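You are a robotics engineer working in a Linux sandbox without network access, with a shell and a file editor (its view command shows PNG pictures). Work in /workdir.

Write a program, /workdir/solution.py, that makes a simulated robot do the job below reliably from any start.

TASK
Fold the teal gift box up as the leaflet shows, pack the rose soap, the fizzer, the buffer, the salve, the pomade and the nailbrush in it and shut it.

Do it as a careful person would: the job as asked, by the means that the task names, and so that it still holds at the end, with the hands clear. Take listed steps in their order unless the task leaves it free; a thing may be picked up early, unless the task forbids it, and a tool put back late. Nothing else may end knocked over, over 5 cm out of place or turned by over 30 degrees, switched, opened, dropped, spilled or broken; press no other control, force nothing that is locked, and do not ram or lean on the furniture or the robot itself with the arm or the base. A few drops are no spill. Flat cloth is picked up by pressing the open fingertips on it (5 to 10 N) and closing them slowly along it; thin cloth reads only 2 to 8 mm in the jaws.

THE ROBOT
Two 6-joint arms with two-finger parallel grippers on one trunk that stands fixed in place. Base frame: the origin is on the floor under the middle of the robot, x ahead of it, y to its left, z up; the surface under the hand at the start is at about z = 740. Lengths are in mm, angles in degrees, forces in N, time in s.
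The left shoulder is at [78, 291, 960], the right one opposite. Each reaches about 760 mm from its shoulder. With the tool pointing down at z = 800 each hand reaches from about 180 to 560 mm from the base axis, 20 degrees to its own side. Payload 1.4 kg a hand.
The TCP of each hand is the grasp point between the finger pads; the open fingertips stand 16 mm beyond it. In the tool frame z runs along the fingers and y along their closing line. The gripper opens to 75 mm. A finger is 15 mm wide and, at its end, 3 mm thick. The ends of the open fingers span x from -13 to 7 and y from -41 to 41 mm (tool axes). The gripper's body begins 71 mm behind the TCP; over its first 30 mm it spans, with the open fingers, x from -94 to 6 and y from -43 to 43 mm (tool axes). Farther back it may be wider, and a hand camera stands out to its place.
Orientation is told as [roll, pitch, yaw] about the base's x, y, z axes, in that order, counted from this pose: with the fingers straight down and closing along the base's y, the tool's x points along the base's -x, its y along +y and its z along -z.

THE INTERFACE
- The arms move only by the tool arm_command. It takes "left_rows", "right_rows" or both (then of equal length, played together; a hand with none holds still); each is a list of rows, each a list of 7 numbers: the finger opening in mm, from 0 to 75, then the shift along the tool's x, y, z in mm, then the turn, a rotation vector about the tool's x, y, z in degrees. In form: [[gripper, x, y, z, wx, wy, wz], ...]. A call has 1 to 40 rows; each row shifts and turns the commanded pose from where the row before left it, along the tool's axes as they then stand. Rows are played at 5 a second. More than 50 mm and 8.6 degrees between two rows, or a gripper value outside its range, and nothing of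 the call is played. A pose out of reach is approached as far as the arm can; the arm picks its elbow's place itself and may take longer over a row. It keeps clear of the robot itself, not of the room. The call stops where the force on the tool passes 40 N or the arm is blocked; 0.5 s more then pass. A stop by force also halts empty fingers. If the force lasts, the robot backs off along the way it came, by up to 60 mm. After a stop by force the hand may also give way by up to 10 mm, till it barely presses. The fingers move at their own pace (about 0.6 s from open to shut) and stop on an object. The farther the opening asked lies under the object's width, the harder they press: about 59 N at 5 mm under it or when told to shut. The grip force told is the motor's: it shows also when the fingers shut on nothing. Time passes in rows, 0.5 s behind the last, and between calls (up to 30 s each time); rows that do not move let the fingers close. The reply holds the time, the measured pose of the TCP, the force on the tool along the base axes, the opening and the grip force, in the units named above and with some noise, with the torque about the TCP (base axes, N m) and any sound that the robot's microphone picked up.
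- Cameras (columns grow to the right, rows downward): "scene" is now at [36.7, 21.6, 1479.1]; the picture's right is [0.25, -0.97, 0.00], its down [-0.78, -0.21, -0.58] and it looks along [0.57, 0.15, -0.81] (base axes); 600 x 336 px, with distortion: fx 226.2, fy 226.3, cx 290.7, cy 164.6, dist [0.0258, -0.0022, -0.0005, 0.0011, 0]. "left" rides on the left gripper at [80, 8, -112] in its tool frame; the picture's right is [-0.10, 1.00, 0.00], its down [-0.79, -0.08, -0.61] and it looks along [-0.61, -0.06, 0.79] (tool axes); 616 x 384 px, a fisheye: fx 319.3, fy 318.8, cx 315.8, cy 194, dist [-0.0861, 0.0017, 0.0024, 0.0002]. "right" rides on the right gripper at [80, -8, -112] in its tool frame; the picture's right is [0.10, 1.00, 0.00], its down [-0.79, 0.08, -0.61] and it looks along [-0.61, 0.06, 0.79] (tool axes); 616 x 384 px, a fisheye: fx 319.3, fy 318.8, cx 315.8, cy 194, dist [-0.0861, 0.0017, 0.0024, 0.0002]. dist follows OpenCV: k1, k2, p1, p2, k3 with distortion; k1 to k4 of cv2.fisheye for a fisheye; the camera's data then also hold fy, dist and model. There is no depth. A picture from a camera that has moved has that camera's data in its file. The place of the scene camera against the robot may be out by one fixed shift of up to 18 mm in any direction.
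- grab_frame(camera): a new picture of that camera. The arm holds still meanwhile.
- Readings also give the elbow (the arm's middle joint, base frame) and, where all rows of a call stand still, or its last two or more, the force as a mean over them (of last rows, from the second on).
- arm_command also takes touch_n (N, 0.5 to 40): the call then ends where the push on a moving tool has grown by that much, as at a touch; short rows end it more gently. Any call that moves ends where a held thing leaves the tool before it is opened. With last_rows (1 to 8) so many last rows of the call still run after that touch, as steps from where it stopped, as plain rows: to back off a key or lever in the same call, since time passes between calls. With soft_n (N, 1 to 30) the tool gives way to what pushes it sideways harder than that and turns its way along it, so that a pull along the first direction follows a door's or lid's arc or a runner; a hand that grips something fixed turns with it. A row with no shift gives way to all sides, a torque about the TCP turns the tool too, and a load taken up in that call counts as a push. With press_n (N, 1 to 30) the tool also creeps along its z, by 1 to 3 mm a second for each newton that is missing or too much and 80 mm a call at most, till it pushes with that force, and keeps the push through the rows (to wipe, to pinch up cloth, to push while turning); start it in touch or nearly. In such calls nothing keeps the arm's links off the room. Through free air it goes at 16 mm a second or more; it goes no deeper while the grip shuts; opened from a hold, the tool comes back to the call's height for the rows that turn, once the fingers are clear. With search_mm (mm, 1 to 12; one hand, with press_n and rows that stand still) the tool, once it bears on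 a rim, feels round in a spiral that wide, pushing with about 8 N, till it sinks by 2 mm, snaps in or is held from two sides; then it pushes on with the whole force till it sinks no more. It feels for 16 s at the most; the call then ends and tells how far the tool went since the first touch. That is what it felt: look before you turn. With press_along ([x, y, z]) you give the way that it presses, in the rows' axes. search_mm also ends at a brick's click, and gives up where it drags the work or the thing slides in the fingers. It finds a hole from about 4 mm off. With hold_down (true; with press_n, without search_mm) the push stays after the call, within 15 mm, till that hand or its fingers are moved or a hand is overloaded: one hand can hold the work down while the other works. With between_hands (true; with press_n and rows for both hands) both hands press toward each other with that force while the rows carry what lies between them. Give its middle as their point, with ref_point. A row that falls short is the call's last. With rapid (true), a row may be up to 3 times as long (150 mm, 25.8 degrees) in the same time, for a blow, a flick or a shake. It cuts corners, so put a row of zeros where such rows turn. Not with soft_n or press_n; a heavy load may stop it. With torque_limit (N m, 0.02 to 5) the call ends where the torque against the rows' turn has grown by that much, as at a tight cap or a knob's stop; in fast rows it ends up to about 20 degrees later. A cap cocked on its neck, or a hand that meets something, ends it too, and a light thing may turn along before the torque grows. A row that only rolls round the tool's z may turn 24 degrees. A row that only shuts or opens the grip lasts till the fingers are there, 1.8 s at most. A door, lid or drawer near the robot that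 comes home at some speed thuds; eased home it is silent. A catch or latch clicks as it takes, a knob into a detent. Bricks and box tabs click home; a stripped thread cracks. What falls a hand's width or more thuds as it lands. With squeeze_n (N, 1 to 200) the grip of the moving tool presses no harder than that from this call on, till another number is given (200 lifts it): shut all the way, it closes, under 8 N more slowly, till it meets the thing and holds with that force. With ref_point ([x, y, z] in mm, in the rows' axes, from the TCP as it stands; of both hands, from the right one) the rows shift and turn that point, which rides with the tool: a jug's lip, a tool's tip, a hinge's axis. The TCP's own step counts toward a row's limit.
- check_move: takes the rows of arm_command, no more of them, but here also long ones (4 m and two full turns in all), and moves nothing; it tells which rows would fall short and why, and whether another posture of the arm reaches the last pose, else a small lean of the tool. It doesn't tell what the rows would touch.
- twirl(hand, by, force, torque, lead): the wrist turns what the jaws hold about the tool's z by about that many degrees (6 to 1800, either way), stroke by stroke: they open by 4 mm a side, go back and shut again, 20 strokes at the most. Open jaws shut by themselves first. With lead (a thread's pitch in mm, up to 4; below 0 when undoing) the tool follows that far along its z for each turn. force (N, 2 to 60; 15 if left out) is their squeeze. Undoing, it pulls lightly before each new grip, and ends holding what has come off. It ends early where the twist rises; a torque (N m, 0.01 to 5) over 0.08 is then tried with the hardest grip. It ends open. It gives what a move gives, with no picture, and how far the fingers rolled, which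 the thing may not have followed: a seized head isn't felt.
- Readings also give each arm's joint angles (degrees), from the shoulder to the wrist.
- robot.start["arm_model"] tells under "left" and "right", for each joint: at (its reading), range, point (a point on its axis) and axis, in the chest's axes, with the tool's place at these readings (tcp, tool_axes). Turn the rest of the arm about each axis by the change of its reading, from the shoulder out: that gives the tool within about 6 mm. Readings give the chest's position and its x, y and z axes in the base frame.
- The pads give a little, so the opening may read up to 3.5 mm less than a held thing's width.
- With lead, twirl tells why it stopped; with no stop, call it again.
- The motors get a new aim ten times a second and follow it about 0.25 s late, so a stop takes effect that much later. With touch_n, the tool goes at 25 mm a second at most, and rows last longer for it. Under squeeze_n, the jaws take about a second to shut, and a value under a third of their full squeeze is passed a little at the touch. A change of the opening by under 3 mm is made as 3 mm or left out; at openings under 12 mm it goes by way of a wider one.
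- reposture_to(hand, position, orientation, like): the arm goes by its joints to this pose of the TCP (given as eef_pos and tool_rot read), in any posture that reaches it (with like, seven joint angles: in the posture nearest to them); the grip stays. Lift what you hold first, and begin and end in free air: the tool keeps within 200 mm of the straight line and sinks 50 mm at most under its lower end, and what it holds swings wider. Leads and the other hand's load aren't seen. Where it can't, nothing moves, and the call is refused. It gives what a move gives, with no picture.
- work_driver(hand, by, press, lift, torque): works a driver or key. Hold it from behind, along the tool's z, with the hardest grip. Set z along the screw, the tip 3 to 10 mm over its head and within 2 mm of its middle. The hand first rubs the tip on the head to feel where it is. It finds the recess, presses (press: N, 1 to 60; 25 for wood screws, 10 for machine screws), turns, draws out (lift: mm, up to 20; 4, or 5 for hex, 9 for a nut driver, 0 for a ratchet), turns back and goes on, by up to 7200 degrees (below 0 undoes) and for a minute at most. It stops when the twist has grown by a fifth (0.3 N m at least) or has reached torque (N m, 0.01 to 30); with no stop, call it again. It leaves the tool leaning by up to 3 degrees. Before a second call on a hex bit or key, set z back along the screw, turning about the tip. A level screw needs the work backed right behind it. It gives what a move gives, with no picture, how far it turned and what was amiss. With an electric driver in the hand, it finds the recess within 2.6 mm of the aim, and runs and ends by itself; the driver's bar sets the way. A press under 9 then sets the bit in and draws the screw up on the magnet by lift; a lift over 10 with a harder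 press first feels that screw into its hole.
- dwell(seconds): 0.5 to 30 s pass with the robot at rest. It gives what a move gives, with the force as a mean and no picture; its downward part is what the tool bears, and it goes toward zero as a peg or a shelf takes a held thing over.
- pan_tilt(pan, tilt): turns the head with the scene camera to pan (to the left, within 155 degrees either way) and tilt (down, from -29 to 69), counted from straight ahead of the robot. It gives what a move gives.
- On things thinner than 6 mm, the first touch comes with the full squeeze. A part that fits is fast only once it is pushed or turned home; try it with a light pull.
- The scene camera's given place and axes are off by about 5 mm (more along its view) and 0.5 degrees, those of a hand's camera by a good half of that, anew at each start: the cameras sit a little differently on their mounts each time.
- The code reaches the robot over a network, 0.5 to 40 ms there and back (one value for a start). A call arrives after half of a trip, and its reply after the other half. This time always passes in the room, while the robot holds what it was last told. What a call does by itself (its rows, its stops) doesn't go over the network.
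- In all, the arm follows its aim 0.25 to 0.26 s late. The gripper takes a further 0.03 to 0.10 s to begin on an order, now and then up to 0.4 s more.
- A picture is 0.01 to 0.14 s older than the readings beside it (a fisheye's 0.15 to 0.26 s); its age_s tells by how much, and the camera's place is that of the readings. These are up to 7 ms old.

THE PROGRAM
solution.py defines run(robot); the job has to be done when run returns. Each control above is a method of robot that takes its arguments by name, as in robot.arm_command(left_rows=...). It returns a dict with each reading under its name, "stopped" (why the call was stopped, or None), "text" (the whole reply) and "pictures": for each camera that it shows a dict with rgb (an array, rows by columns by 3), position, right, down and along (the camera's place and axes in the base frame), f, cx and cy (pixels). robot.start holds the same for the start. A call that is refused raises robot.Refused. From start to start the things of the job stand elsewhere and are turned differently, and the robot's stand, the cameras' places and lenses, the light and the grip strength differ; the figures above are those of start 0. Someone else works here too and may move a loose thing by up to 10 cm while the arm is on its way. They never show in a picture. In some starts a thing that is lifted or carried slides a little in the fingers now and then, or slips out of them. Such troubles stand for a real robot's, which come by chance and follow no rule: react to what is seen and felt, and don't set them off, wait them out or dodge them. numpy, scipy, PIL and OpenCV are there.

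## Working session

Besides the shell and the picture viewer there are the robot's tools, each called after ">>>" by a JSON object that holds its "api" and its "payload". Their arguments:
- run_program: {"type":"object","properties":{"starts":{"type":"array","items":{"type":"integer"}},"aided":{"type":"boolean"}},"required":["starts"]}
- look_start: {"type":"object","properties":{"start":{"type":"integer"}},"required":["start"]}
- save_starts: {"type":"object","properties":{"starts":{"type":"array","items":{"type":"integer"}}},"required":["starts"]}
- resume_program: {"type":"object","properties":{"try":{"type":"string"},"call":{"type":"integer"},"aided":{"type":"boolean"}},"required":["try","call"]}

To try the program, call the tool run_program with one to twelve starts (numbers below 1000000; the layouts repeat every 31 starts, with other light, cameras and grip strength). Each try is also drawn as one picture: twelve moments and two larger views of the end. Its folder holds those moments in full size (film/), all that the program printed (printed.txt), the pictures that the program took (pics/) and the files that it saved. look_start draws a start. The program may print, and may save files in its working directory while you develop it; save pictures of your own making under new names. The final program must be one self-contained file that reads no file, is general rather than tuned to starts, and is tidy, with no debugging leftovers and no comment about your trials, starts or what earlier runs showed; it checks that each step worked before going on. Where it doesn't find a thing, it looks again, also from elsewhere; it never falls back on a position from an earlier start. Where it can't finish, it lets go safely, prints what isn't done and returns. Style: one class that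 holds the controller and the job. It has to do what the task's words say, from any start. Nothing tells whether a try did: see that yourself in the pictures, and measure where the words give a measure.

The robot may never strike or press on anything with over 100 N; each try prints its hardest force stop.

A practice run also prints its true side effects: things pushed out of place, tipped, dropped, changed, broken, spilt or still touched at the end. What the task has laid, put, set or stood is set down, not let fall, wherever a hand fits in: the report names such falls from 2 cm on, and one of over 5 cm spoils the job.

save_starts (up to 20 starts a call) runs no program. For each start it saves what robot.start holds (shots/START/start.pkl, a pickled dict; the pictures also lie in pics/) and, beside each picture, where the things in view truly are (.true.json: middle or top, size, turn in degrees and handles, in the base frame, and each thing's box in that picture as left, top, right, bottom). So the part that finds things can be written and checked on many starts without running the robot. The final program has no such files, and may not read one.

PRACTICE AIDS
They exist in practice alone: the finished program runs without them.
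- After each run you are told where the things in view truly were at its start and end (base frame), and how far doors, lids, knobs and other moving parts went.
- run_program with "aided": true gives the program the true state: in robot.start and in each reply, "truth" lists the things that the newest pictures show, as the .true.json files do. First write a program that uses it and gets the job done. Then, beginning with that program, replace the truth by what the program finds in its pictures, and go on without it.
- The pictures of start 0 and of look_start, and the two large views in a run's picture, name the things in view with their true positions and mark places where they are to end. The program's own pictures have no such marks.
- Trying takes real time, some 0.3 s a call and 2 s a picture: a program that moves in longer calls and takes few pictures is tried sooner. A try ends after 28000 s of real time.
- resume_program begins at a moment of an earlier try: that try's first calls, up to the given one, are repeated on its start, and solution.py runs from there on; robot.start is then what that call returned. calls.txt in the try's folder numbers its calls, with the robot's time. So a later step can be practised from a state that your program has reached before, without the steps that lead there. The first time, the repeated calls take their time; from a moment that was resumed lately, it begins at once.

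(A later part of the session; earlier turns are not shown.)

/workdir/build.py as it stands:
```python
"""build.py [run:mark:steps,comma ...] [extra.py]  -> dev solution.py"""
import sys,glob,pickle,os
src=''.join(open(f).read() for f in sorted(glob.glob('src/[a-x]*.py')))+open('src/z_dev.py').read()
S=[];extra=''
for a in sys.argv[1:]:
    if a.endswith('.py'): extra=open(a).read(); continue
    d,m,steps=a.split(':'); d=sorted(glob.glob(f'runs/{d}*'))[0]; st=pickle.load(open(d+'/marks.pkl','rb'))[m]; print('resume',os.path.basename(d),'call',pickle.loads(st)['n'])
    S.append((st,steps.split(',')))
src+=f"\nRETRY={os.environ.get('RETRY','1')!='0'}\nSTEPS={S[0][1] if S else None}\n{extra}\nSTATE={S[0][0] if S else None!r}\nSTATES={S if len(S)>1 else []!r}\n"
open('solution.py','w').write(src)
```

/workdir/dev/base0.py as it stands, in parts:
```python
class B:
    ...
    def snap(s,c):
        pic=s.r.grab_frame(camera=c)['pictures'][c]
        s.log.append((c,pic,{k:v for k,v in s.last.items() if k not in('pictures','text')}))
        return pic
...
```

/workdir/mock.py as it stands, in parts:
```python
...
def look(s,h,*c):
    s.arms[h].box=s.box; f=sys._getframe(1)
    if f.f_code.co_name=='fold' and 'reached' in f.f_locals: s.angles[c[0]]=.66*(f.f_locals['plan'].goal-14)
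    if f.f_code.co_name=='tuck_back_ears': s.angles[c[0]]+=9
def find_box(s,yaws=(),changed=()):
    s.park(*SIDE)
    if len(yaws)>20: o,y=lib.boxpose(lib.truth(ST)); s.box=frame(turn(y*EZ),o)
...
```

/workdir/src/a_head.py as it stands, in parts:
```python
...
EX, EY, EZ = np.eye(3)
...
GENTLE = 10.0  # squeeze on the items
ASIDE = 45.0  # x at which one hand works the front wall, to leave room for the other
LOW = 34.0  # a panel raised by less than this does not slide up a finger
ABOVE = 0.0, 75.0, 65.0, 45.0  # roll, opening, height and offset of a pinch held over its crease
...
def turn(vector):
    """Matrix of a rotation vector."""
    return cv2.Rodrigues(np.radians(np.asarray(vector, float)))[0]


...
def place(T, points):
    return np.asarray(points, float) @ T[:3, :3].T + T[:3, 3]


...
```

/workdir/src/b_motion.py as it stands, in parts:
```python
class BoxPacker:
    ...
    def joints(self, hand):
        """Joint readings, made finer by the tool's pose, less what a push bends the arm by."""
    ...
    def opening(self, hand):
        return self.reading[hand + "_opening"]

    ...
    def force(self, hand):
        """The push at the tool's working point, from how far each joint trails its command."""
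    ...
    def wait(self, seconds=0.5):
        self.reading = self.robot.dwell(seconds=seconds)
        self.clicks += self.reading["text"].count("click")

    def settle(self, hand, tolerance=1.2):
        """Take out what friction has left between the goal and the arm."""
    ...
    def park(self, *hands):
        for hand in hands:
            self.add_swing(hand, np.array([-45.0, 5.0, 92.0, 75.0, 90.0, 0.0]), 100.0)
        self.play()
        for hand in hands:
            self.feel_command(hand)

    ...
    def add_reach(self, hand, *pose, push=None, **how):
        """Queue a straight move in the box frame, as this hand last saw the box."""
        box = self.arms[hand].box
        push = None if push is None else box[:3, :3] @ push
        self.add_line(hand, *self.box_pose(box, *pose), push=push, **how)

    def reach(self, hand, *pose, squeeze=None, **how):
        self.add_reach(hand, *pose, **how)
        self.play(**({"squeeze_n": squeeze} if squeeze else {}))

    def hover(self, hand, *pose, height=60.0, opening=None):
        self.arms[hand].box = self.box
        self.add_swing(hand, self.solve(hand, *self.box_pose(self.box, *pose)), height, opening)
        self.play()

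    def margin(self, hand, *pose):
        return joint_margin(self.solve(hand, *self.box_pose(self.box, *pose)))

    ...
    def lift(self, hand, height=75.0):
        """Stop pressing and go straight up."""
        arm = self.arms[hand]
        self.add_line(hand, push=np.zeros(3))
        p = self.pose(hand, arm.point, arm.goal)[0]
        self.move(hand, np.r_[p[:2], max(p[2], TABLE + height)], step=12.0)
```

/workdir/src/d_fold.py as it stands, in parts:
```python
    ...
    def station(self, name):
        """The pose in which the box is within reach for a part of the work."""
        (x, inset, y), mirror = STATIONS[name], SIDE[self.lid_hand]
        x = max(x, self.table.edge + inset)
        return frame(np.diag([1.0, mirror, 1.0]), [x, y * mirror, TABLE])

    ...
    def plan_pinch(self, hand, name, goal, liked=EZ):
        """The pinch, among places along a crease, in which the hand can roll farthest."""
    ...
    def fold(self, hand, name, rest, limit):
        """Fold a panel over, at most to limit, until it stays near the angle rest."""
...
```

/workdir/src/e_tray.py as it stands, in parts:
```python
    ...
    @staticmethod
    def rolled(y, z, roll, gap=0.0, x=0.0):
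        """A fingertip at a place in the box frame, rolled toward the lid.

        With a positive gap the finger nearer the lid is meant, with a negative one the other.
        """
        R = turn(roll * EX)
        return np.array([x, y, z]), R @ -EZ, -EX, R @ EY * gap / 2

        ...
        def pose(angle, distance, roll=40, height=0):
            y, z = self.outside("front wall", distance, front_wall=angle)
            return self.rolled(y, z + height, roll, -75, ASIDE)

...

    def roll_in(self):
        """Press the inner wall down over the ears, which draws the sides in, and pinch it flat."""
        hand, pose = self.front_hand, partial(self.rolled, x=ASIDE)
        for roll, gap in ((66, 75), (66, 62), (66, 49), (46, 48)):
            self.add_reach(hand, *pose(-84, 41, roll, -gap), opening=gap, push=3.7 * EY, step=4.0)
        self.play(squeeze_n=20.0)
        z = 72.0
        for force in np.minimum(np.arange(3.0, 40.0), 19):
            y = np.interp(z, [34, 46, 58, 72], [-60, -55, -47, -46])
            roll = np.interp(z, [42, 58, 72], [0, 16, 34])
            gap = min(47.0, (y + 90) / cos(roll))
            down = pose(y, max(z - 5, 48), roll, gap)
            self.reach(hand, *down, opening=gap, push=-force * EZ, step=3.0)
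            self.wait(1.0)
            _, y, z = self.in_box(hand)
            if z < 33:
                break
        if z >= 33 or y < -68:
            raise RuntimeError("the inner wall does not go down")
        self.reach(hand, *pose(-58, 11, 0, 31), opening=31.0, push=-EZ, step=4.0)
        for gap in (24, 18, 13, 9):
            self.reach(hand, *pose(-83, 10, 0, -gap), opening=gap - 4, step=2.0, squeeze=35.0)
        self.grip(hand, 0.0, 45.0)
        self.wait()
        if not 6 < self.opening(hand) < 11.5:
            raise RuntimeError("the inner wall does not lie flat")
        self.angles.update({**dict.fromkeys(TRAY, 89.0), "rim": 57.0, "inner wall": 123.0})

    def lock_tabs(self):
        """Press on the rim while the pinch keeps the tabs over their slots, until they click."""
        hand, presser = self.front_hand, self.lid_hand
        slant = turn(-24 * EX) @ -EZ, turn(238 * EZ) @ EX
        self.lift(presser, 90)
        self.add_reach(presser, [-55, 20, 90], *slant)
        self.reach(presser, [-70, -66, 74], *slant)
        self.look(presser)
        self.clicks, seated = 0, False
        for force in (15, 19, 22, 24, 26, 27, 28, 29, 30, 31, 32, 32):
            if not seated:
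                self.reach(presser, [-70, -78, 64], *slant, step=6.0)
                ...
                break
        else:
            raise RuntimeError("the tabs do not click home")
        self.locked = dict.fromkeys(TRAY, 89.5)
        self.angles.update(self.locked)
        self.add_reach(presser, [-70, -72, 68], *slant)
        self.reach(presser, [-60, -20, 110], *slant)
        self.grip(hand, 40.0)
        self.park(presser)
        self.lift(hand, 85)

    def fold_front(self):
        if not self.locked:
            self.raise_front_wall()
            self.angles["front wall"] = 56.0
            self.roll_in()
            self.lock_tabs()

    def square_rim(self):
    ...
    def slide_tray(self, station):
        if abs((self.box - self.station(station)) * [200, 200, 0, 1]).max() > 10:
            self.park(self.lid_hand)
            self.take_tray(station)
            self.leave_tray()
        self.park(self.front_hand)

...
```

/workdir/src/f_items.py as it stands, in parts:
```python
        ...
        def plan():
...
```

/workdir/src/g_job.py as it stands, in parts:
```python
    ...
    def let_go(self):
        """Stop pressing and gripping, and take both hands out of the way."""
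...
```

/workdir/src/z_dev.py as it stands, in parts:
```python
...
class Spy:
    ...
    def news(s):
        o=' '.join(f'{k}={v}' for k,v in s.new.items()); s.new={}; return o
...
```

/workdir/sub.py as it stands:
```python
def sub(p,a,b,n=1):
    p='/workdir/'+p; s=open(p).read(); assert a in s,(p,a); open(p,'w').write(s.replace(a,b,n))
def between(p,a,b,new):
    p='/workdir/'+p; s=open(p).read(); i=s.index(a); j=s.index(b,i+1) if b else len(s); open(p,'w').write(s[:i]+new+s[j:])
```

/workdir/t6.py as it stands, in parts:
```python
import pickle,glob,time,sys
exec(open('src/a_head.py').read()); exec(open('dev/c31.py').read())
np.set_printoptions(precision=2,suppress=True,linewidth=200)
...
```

```bash
cd /workdir && python3 - <<'EOF'
from sub import *
sub('src/e_tray.py','def rolled(y, z, roll, gap=0.0, x=0.0):','def rolled(y, z, roll, gap=0.0, x=0.0, pitch=0.0):')
sub('src/e_tray.py','        R = turn(roll * EX)\n','        R = turn(pitch * EY) @ turn(roll * EX)\n')
sub('src/e_tray.py','def roll_in(self):','def roll_in(self, pitch):')
sub('src/e_tray.py','''        self.reach(hand, *pose(-58, 11, 0, 31), opening''','''        pose = partial(pose, pitch=pitch)
        self.reach(hand, *pose(-58, 13, 0, 31), opening''')
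sub('src/e_tray.py','pose(-83, 10, 0, -gap)','pose(-83, 13, 0, -gap)')
sub('src/e_tray.py','def lock_tabs(self):','def lock_tabs(self, lean):')
sub('src/e_tray.py','turn(-24 * EX) @ -EZ','turn(-lean * EX) @ -EZ')
sub('src/e_tray.py','''            self.roll_in()
            self.lock_tabs()
''','''            pose = partial(self.rolled, -83, 10, 0, 0, ASIDE)
            pitch = max(p for p in range(13) if not p or self.margin(self.front_hand, *pose(p)) > 12)
            self.roll_in(pitch)
            self.lock_tabs(27 - pitch / 3)
''')
sub('src/a_head.py','ASIDE = 45.0','ASIDE = 42.0')
EOF
for s in 2 8; do python3 build.py 083_start$s:front:front,square_rim; N=14 python3 mock.py $s; done; python3 build.py; N=40 python3 mock.py 28 | grep -v "^ \|^=="
```

```text
resume 083_start2 call 550
c10 {right box: (-4, 19, rim)} [roll_in:1344, fold_front:1409]
c20 {hands: 10} [lock_tabs:1379, fold_front:1410]
c22 {hands: 13, right box: (-5, 25, front wall)} [lock_tabs:1383, fold_front:1410]
c23 {hands: 14} [lock_tabs:1384, fold_front:1410]
c24 {hands: 15, right box: (2, 25, front wall)} [lock_tabs:1386, fold_front:1410]
c26 {hands: 15} [lock_tabs:1384, fold_front:1410]
c27 {hands: 15, right box: (2, 25, front wall)} [lock_tabs:1386, fold_front:1410]
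c28 {hands: 13} [lock_tabs:1390, fold_front:1410]
calls 42 time 1201 warnings 8
resume 083_start8 call 581
c10 {right box: (-4, 19, rim)} [roll_in:1344, fold_front:1409]
c20 {hands: 10} [lock_tabs:1379, fold_front:1410]
c22 {hands: 14, right box: (-5, 25, front wall)} [lock_tabs:1383, fold_front:1410]
c23 {hands: 14} [lock_tabs:1384, fold_front:1410]
c24 {hands: 16, right box: (2, 25, front wall)} [lock_tabs:1386, fold_front:1410]
c26 {hands: 16} [lock_tabs:1384, fold_front:1410]
c27 {hands: 17, right box: (2, 25, front wall)} [lock_tabs:1386, fold_front:1410]
c28 {hands: 13} [lock_tabs:1390, fold_front:1410]
calls 42 time 1253 warnings 8
c163 {left box: (-4, 38, far wall)} [slide_blank:1118, fold_side_wall:1247 near wall]
c165 {left box: (-1, 38, far wall)} [lift:870, slide_blank:1123]
c228 {left box: (-1, 33, near wall)} [slide_blank:1118, fold_ears:1284]
c315 {left box: (-4, 18, rim)} [roll_in:1344, fold_front:1409]
c324 {hands: 19} [lock_tabs:1374, fold_front:1410]
c327 {hands: 10, left box: (-5, 24, rim)} [lock_tabs:1383, fold_front:1410]
c328 {hands: 10} [lock_tabs:1384, fold_front:1410]
c329 {hands: 11, left box: (2, 24, rim)} [lock_tabs:1386, fold_front:1410]
c331 {hands: 12} [lock_tabs:1384, fold_front:1410]
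c332 {hands: 12, left box: (2, 24, rim)} [lock_tabs:1386, fold_front:1410]
c333 {hands: 9} [lock_tabs:1390, fold_front:1410]
c337 {left q: ([24., 76., 20., 88., 86., 24.])} [add_line:715, lift:870]
c340 {left q: ([24., 76., 20., 88., 86., 24.])} [release:1860, let_go:1881]
c341 {left q: ([ 9., 60., 36., 85., 87., 19.]), left xmax: 627} [park:832, let_go:1883]
c414 {right table: 19} [pry:1204, pinch:1185]
c415 {right table: 21} [pinch:1191, fold:1235 far wing]
c485 {left box: (-2, 17, front wall)} [raise_back_wall:1487, attempt:1892]
c486 {right box: (1, 17, flap)} [raise_back_wall:1489, attempt:1892]
c487 {left box: (-2, 29, inner wall)} [raise_back_wall:1491, attempt:1892]
c647 {left box: (2, 16, flap)} [tuck_flap:1573, shut:1601]
c650 {left box: (-6, 16, flap)} [press_lid:1586, tuck_flap:1581]
c651 {left box: (-5, 45, flap)} [lift:870, press_lid:1588]
calls 655 time 1266 warnings 22
```

```bash
cd /workdir && python3 - <<'EOF'
from sub import *
sub('src/e_tray.py','''        self.park(presser)
        self.lift(hand, 85)
''','''        self.park(presser)
        self.reach(hand, *self.rolled(-80, 85, 0, 0, ASIDE / 2), step=8.0)
''')
EOF
cat > x1.py <<'EOF'
def fw(d):
    d.slide_tray("far wing"); n=[0]; p0=d.pinch; r0=d.reach
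    def reach(h,*a,**k):
        r0(h,*a,**k)
        f=sys._getframe(1).f_code.co_name
        if f in('pinch','pry'):
            A=d.arms[h]; p,R=d.pose(h); I=np.linalg.inv(A.box); g=d.opening(h)
            print('\n  ',d.robot.n,f,'tips',place(I,p+R[:,1]*g/2),place(I,p-R[:,1]*g/2),'along',I[:3,:3]@R[:,2],'F',I[:3,:3]@d.force(h),'g',g,d.reading[h+'_finger_force'],d.robot.news(),end='')
            if f=='pry' or 'push' in k: d.snap(h)
    def pinch(h,plan,dip):
        n[0]+=1
        if n[0]>3: raise ValueError
        print('\nplan',plan.spot,plan.side,plan.twist,plan.roll,dip,d.joints(h)); return p0(h,plan,dip)
    d.pinch=pinch; d.reach=reach
    try: d.fold(d.lid_hand,"far wing",93,170)
    finally: del d.pinch,d.reach
_k=keep
def keep(d,name):
    if 'pinch' not in d.__dict__: _k(d,name)
EOF
python3 build.py 083_start2:front:front+ 083_start7:far_wing:fw x1.py
```

```text
resume 083_start2 call 550
resume 083_start7 call 713
```

>>> {"api": "resume_program", "payload": {"try": "083_start7", "call": 713, "aided": true}}

```text
start 7: the program ran to its end; ended at 1479 s after 70 calls; force stops 0; side effects: none; picture: runs/084_start7/film.png
truly, at the start (base frame, mm): teal gift box middle [453.0, -171.0, 741.0], turned 4.0 degrees; rose soap middle [469.0, -539.0, 750.0], turned -176.0 degrees; teal gift box inside top [453.0, -169.0, 743.0], turned 4.0 degrees; fizzer middle [365.0, -419.0, 750.0], turned 22.0 degrees; buffer middle [492.0, 322.0, 750.0], turned 159.0 degrees; salve middle [614.0, -381.0, 749.0], turned 98.0 degrees; pomade middle [570.0, 241.0, 749.0], turned 159.0 degrees; nailbrush middle [403.0, 222.0, 750.0], turned -142.0 degrees; teal gift box left front ear middle [339.0, -286.0, 741.0], turned to -0.0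 degrees (shut 90.0, open 0.0); teal gift box left side middle [332.0, -179.0, 741.0], turned to 0.0 degrees (shut 90.0, open 0.0); teal gift box front wall middle [460.0, -277.0, 741.0], turned to -0.0 degrees (shut 90.0, open 0.0); teal gift box wall top middle [462.0, -305.0, 741.0], turned to -0.0 degrees (shut 90.0, open 0.0); teal gift box left back ear middle [326.0, -74.0, 741.0], turned to 0.0 degrees (shut 90.0, open 0.0); teal gift box inner wall middle [464.0, -332.0, 741.0], turned to -0.0 degrees (shut 90.0, open 0.0); teal gift box back wall middle [446.0, -65.0, 741.0], turned to -0.0 degrees (shut 90.0, open 0.0); teal gift box left lid wing middle [329.0, 32.0, 741.0], turned to 0.0 degrees (shut 90.0, open 0.0)
truly, at the end (base frame, mm): teal gift box middle [405.0, -109.0, 742.0], turned 3.0 degrees; rose soap middle [469.0, -539.0, 750.0], turned -176.0 degrees; teal gift box inside top [404.0, -107.0, 743.0], turned 3.0 degrees; fizzer middle [365.0, -419.0, 750.0], turned 22.0 degrees; buffer middle [430.0, 381.0, 750.0], turned -180.0 degrees; salve middle [527.0, -400.0, 749.0], turned 98.0 degrees; pomade middle [533.0, 310.0, 749.0], turned 159.0 degrees; nailbrush middle [529.0, 391.0, 750.0], turned 179.0 degrees; teal gift box right lid wing middle [504.0, 107.0, 742.0], turned to 0.0 degrees (shut 90.0, open 0.0); teal gift box lid middle [393.0, 98.0, 741.0], turned to 0.0 degrees (shut 90.0, open 0.0); teal gift box lid flap middle [388.0, 194.0, 742.0], turned to 0.1 degrees (shut 90.0, open 0.0); teal gift box right back ear middle [470.0, -22.0, 766.0], turned to 78.2 degrees (shut 90.0, open 0.0); teal gift box back wall middle [399.0, -3.0, 742.0], turned to -0.0 degrees (shut 90.0, open 0.0); teal gift box left lid wing middle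 [302.0, 96.0, 760.0], turned to 90.8 degrees (shut 90.0, open 0.0); teal gift box left back ear middle [330.0, -28.0, 766.0], turned to 75.9 degrees (shut 90.0, open 0.0); teal gift box right side middle [501.0, -104.0, 766.0], turned to 89.2 degrees (shut 90.0, open 0.0)
truly, parts that move: teal gift box left front ear turns from 90 (shut) to 0 (open) degrees: -0 at the start, -8 to 147.7 on the way, 89.6 at the end; teal gift box left side turns from 90 (shut) to 0 (open) degrees: 0 at the start, 0 to 138.4 on the way, 89.2 at the end; teal gift box front wall turns from 90 (shut) to 0 (open) degrees: -0 at the start, -1.2 to 92.9 on the way, 89.4 at the end; teal gift box wall top turns from 90 (shut) to 0 (open) degrees: -0 at the start, -0.6 to 89.6 on the way, 85.1 at the end; teal gift box left back ear turns from 90 (shut) to 0 (open) degrees: 0 at the start, -8 to 144.7 on the way, 75.9 at the end; teal gift box inner wall turns from 90 (shut) to 0 (open) degrees: -0 at the start, -0 to 126.3 on the way, 94 at the end; teal gift box back wall turns from 90 (shut) to 0 (open) degrees: -0 at the start, -1.8 to 0.3 on the way, -0 at the end; teal gift box left lid wing turns from 90 (shut) to 0 (open) degrees: 0 at the start, 0 to 162.9 on the way, 90.8 at the end
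FAILED in fw 783 ValueError()
```

```bash
cd /workdir; ls runs | tail -3; cat runs/084*/trace.txt | cut -c1-220 | head -70
```

```text
083_start7
083_start8
084_start7

== fw 713 . 716 take_tray r at 2 -77 86 e 2 1 1 F 0 -0 -2 g45/45 f0 box=399,-109,y-2,t0 near front ear=90 rim=87 front wall=89 inner wall=92 far front ear=90 far wall=89 near wall=89 far back ear=78 near back ear=76
 look 720 r q0.99 
 . 721 take_tray r at -0 -79 19 e -0 -1 1 F -0 0 -3 g45/45 f0 
 . 722 grip r at -1 -80 17 e -1 -1 -1 F -0 0 -2 g9/0 f34 
 . 723 take_tray r at -1 -77 18 e -1 1 -0 F -0 0 -0 g9/0 f34 box=411,-105,y0,t0
 look 725 r q0.94 
 . 726 leave_tray r at -1 -79 16 e -1 1 -0 F -0 0 -0 g9/0 f33 
 . 727 grip r at -1 -78 16 e -1 1 -0 F -0 0 -0 g30/30 f0 inner wall=94 rim=85
 . 728 leave_tray r at -2 -79 88 e -1 -0 0 F 0 0 3 g30/30 f0 
 look 732 l q0.99 far wing~-1(0) near wing=91

plan [ 92.  221.    1.5] [-0. -1. -0.] 0 58 4.0 [ 17.3  45.1  77.4  54.4  88.  107.5]

   733 pinch tips [ 89.5 222.8  10.6] [146.3 222.8   6.1] along [-0.1  0.  -1. ] F [-0.3 -0.4 -0.1] g 57.0 0.1 
   735 pinch tips [ 86.9 222.4   2.9] [143.1 222.1  -2. ] along [-0.1  0.  -1. ] F [ -0.2  -1.2 -22.4] g 56.4 0.1 
   738 pry tips [ 96.2 221.1   2.2] [133.4 221.   -0.4] along [-0.1  0.  -1. ] F [ -0.2  -0.5 -19.5] g 37.3 17.9 [2 g37 f15 e3 1 -0 7]
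   742 pry tips [ 95.8 222.4   2.7] [133.  222.3   4.3] along [ 0. -0. -1.] F [  0.   -0.1 -21.5] g 37.3 15.4 [15 g22 f0 e-4 2 -4 0]
   745 pry tips [ 96.2 222.6   1.8] [117.4 222.4   7.2] along [ 0.2  0.  -1. ] F [ -0.2   0.4 -19.8] g 21.9 0.0 
   748 pinch tips [ 47.6 222.9  66. ] [122.7 223.1  66.2] along [ 0. -0. -1.] F [-0.5 -0.   1.7] g 75.1 0.1  look 750 l q0.99 far wing~-1(0) 

plan [ 92.  221.    1.5] [-0. -1. -0.] 0 58 5.0 [ 17.7  45.6  77.   54.2  88.1 107.7]

   751 pinch tips [ 89.7 223.2  11.3] [146.4 223.3   5.5] along [-0.1  0.  -1. ] F [-0.2 -0.7 -0.8] g 57.0 0.0 
   755 pinch tips [ 90.  222.7   2.5] [146.4 221.5  -2.6] along [-0.1  0.  -1. ] F [ -0.5  -0.9 -22.9] g 56.7 0.0 
   758 pry tips [ 98.9 222.2   1.6] [139.  221.4  -1.2] along [-0.1  0.  -1. ] F [ -0.5  -0.2 -19.5] g 40.2 0.0 [2 g30 f0 e4 2 -2 ]
   762 pry tips [ 99.  223.    1.4] [129.5 222.8   3.1] along [ 0.1  0.  -1. ] F [ -0.4   0.  -20.3] g 30.5 0.2 
   765 pinch tips [ 48.1 224.1  66.1] [123.2 224.4  66.1] along [-0.  0. -1.] F [-0.4 -0.4  1.2] g 75.1 0.0 box=408,-107,y2,t0 look 767 l q0.99 far wing~-1(0) 

plan [ 92.  221.    1.5] [-0. -1. -0.] 0 58 6.0 [ 17.7  44.7  78.5  53.9  88.3 108.7]

   768 pinch tips [ 89.1 223.4  11.5] [145.9 223.3   4.5] along [-0.1 -0.  -1. ] F [-0.5 -0.4 -0.6] g 57.2 0.1 
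   771 pinch tips [ 86.4 221.    4.6] [142.3 220.5  -2.7] along [-0.1  0.  -1. ] F [ -0.3  -1.4 -23.6] g 56.4 0.1 
   774 pry tips [ 99.1 220.7   2.2] [142.4 220.3  -1.4] along [-0.1  0.  -1. ] F [ -0.6  -0.3 -18.5] g 43.5 0.1 [2 g22 f0 e12 0 -2 ]
   778 pry tips [106.8 221.4   1.5] [129.1 221.4   3.2] along [ 0.1  0.  -1. ] F [ -0.7   0.1 -19.6] g 22.4 0.1 
   781 pinch tips [ 47.5 223.3  67.7] [122.6 223.5  68.1] along [ 0.  0. -1.] F [-0.5 -0.2  1.7] g 75.1 0.0 box=405,-109,y3,t0 look 783 l q0.99 far wing~-1(0) 

FAILED 783 ValueError() [('fw', 2045), ('fold', 1235), ('pinch', 2042)]
mishaps []
last {'box': array([ 405., -109.,    3.,    0.]), 'near front ear': 90, 'rim': 85, 'front wall': 89, 'inner wall': 94, 'far front ear': 90, 'far wall': 89, 'near wall': 89, 'far back ear': 78, 'near back ear': 76, 'near 
```

```bash
cd /workdir; cat > x1.py <<'EOF'
def fw(d):
    d.slide_tray("far wing"); h=d.lid_hand; name="far wing"
    plan=d.plan_pinch(h,name,125); pose=partial(d.pinch_pose,plan)
    d.hover(h,*pose(*ABOVE),opening=75.0)
    def show(tag):
        A=d.arms[h]; p,R=d.pose(h); I=np.linalg.inv(A.box); g=d.opening(h); a,b=place(I,p+R[:,1]*g/2),place(I,p-R[:,1]*g/2)
        print(' |%s a%.0f/%.1f e%.1f g%.0f f%.0f %s'%(tag,a[0],a[2],b[2],g,d.reading[h+'_finger_force'],d.robot.news().replace('far wing=','w')),end='')
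    L=lambda dip,gap:-np.degrees(dip/gap)
    for dip0,dip1,reseat in V:
        d.look(h); plan.back=5.0; gap=55.0
        print('V',dip0,dip1,reseat,end='')
        d.add_reach(h,*pose(L(dip0,gap),gap,8),opening=gap,step=10.0); d.reach(h,*pose(L(dip0,gap),gap,7),step=10.0); d.settle(h,2.5)
        d.add_reach(h,*pose(L(dip0,gap),gap),push=-4.0*EZ,step=1.2); d.reach(h,*pose(L(dip0,gap),gap),push=-20.0*EZ,step=6.0); show('down')
        plan.back=0.0
        d.reach(h,*pose(L(dip0 if reseat else dip1,39),39),opening=22,squeeze=24.0); d.wait(); show('shut')
        if reseat==1:
            g=d.opening(h); d.reach(h,*pose(L(dip1,g+6),g+6),opening=g+6); show('open')
            d.reach(h,*pose(L(dip1,39),39),opening=22,squeeze=20.0); d.wait(); show('shut')
        if reseat==2:
            d.reach(h,*pose(L(dip1,39),39),squeeze=12.0); d.wait(); show('tilt')
        for roll in (0,5,10):
            d.reach(h,*pose(roll,d.opening(h)+2),step=5.0,squeeze=15.0); show(roll)
        print('  ==> HELD' if d.opening(h)>32 else '  ==> lost')
        d.reach(h,*pose(-3,d.opening(h)+2),step=5.0); d.reach(h,*pose(0,50,3),opening=50,push=0*EZ); d.reach(h,*pose(*ABOVE),opening=75.0)
V=[(4.6,3.3,0),(4,4.5,0),(4,6,0),(4,5.5,1),(4,7,1),(4,7,2),(3,5,0),(5,5,0),(3,6,1)]
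EOF
python3 build.py 083_start7:far_wing:fw x1.py
```

```text
resume 083_start7 call 713
```

>>> {"api": "resume_program", "payload": {"try": "083_start7", "call": 713, "aided": true}}

```text
start 7: the program ran to its end; ended at 1513 s after 86 calls; force stops 0; side effects: none; picture: runs/085_start7/film.png
truly, at the start (base frame, mm): teal gift box middle [453.0, -171.0, 741.0], turned 4.0 degrees; rose soap middle [469.0, -539.0, 750.0], turned -176.0 degrees; teal gift box inside top [453.0, -169.0, 743.0], turned 4.0 degrees; fizzer middle [365.0, -419.0, 750.0], turned 22.0 degrees; buffer middle [492.0, 322.0, 750.0], turned 159.0 degrees; salve middle [614.0, -381.0, 749.0], turned 98.0 degrees; pomade middle [570.0, 241.0, 749.0], turned 159.0 degrees; nailbrush middle [403.0, 222.0, 750.0], turned -142.0 degrees; teal gift box left front ear middle [339.0, -286.0, 741.0], turned to -0.0 degrees (shut 90.0, open 0.0); teal gift box left side middle [332.0, -179.0, 741.0], turned to 0.0 degrees (shut 90.0, open 0.0); teal gift box front wall middle [460.0, -277.0, 741.0], turned to -0.0 degrees (shut 90.0, open 0.0); teal gift box wall top middle [462.0, -305.0, 741.0], turned to -0.0 degrees (shut 90.0, open 0.0); teal gift box left back ear middle [326.0, -74.0, 741.0], turned to 0.0 degrees (shut 90.0, open 0.0); teal gift box inner wall middle [464.0, -332.0, 741.0], turned to -0.0 degrees (shut 90.0, open 0.0); teal gift box back wall middle [446.0, -65.0, 741.0], turned to -0.0 degrees (shut 90.0, open 0.0); teal gift box left lid wing middle [329.0, 32.0, 741.0], turned to 0.0 degrees (shut 90.0, open 0.0)
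truly, at the end (base frame, mm): teal gift box middle [422.0, -102.0, 742.0], turned -3.0 degrees; rose soap middle [469.0, -539.0, 750.0], turned -176.0 degrees; teal gift box inside top [422.0, -100.0, 743.0], turned -3.0 degrees; fizzer middle [365.0, -419.0, 750.0], turned 22.0 degrees; salve middle [527.0, -400.0, 749.0], turned 98.0 degrees; pomade middle [533.0, 310.0, 749.0], turned 159.0 degrees; nailbrush middle [529.0, 391.0, 750.0], turned 179.0 degrees; teal gift box right lid wing middle [544.0, 102.0, 742.0], turned to 0.0 degrees (shut 90.0, open 0.0); teal gift box lid middle [433.0, 105.0, 741.0], turned to 0.0 degrees (shut 90.0, open 0.0); teal gift box lid flap middle [439.0, 202.0, 742.0], turned to 0.1 degrees (shut 90.0, open 0.0); teal gift box right back ear middle [496.0, -22.0, 766.0], turned to 78.2 degrees (shut 90.0, open 0.0); teal gift box back wall middle [428.0, 4.0, 742.0], turned to -0.0 degrees (shut 90.0, open 0.0); teal gift box left lid wing middle [342.0, 113.0, 760.0], turned to 90.8 degrees (shut 90.0, open 0.0); teal gift box right side middle [519.0, -107.0, 766.0], turned to 89.2 degrees (shut 90.0, open 0.0); teal gift box left back ear middle [357.0, -13.0, 766.0], turned to 75.9 degrees (shut 90.0, open 0.0); teal gift box left side middle [325.0, -97.0, 766.0], turned to 89.1 degrees (shut 90.0, open 0.0)
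truly, parts that move: teal gift box left front ear turns from 90 (shut) to 0 (open) degrees: -0 at the start, -0 to 89.6 on the way, 89.6 at the end; teal gift box left side turns from 90 (shut) to 0 (open) degrees: 0 at the start, 0 to 89.2 on the way, 89.1 at the end; teal gift box front wall turns from 90 (shut) to 0 (open) degrees: -0 at the start, -0 to 89.8 on the way, 89.4 at the end; teal gift box wall top turns from 90 (shut) to 0 (open) degrees: -0 at the start, -0 to 86.6 on the way, 84.8 at the end; teal gift box left back ear turns from 90 (shut) to 0 (open) degrees: 0 at the start, 0 to 75.9 on the way, 75.9 at the end; teal gift box inner wall turns from 90 (shut) to 0 (open) degrees: -0 at the start, -0 to 94.3 on the way, 94.3 at the end; teal gift box back wall turns from 90 (shut) to 0 (open) degrees: -0 at the start, -0.1 to -0 on the way, -0 at the end; teal gift box left lid wing turns from 90 (shut) to 0 (open) degrees: 0 at the start, 0 to 91 on the way, 90.8 at the end
FAILED in fw 799 RuntimeError('the left hand cannot reach')
```

```bash
cd /workdir; grep "^V\|FAIL\|!!" runs/085*/trace.txt | cut -c1-330
```

```text
V 4.6 3.3 0 . 733 fw l at 90 223 12 e 3 2 2 F -0 -1 -1 g54/55 f0 
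V 4 4.5 0 . 746 fw l at 90 222 11 e 3 1 1 F -0 -0 -1 g57/55 f0 
V 4 6 0 . 759 fw l at 90 221 11 e 3 0 2 F -0 -0 -0 g54/55 f0 
V 4 5.5 1 . 774 fw l at 91 222 12 e 4 1 2 F -0 -0 -1 g54/55 f0 
V 4 7 1 . 792 fw l at 91 222 11 e 4 1 1 F -0 -0 -1 g54/55 f0 
FAILED 799 RuntimeError('the left hand cannot reach') [('fw', 2048), ('reach', 849), ('add_reach', 846), ('add_line', 716)]
```

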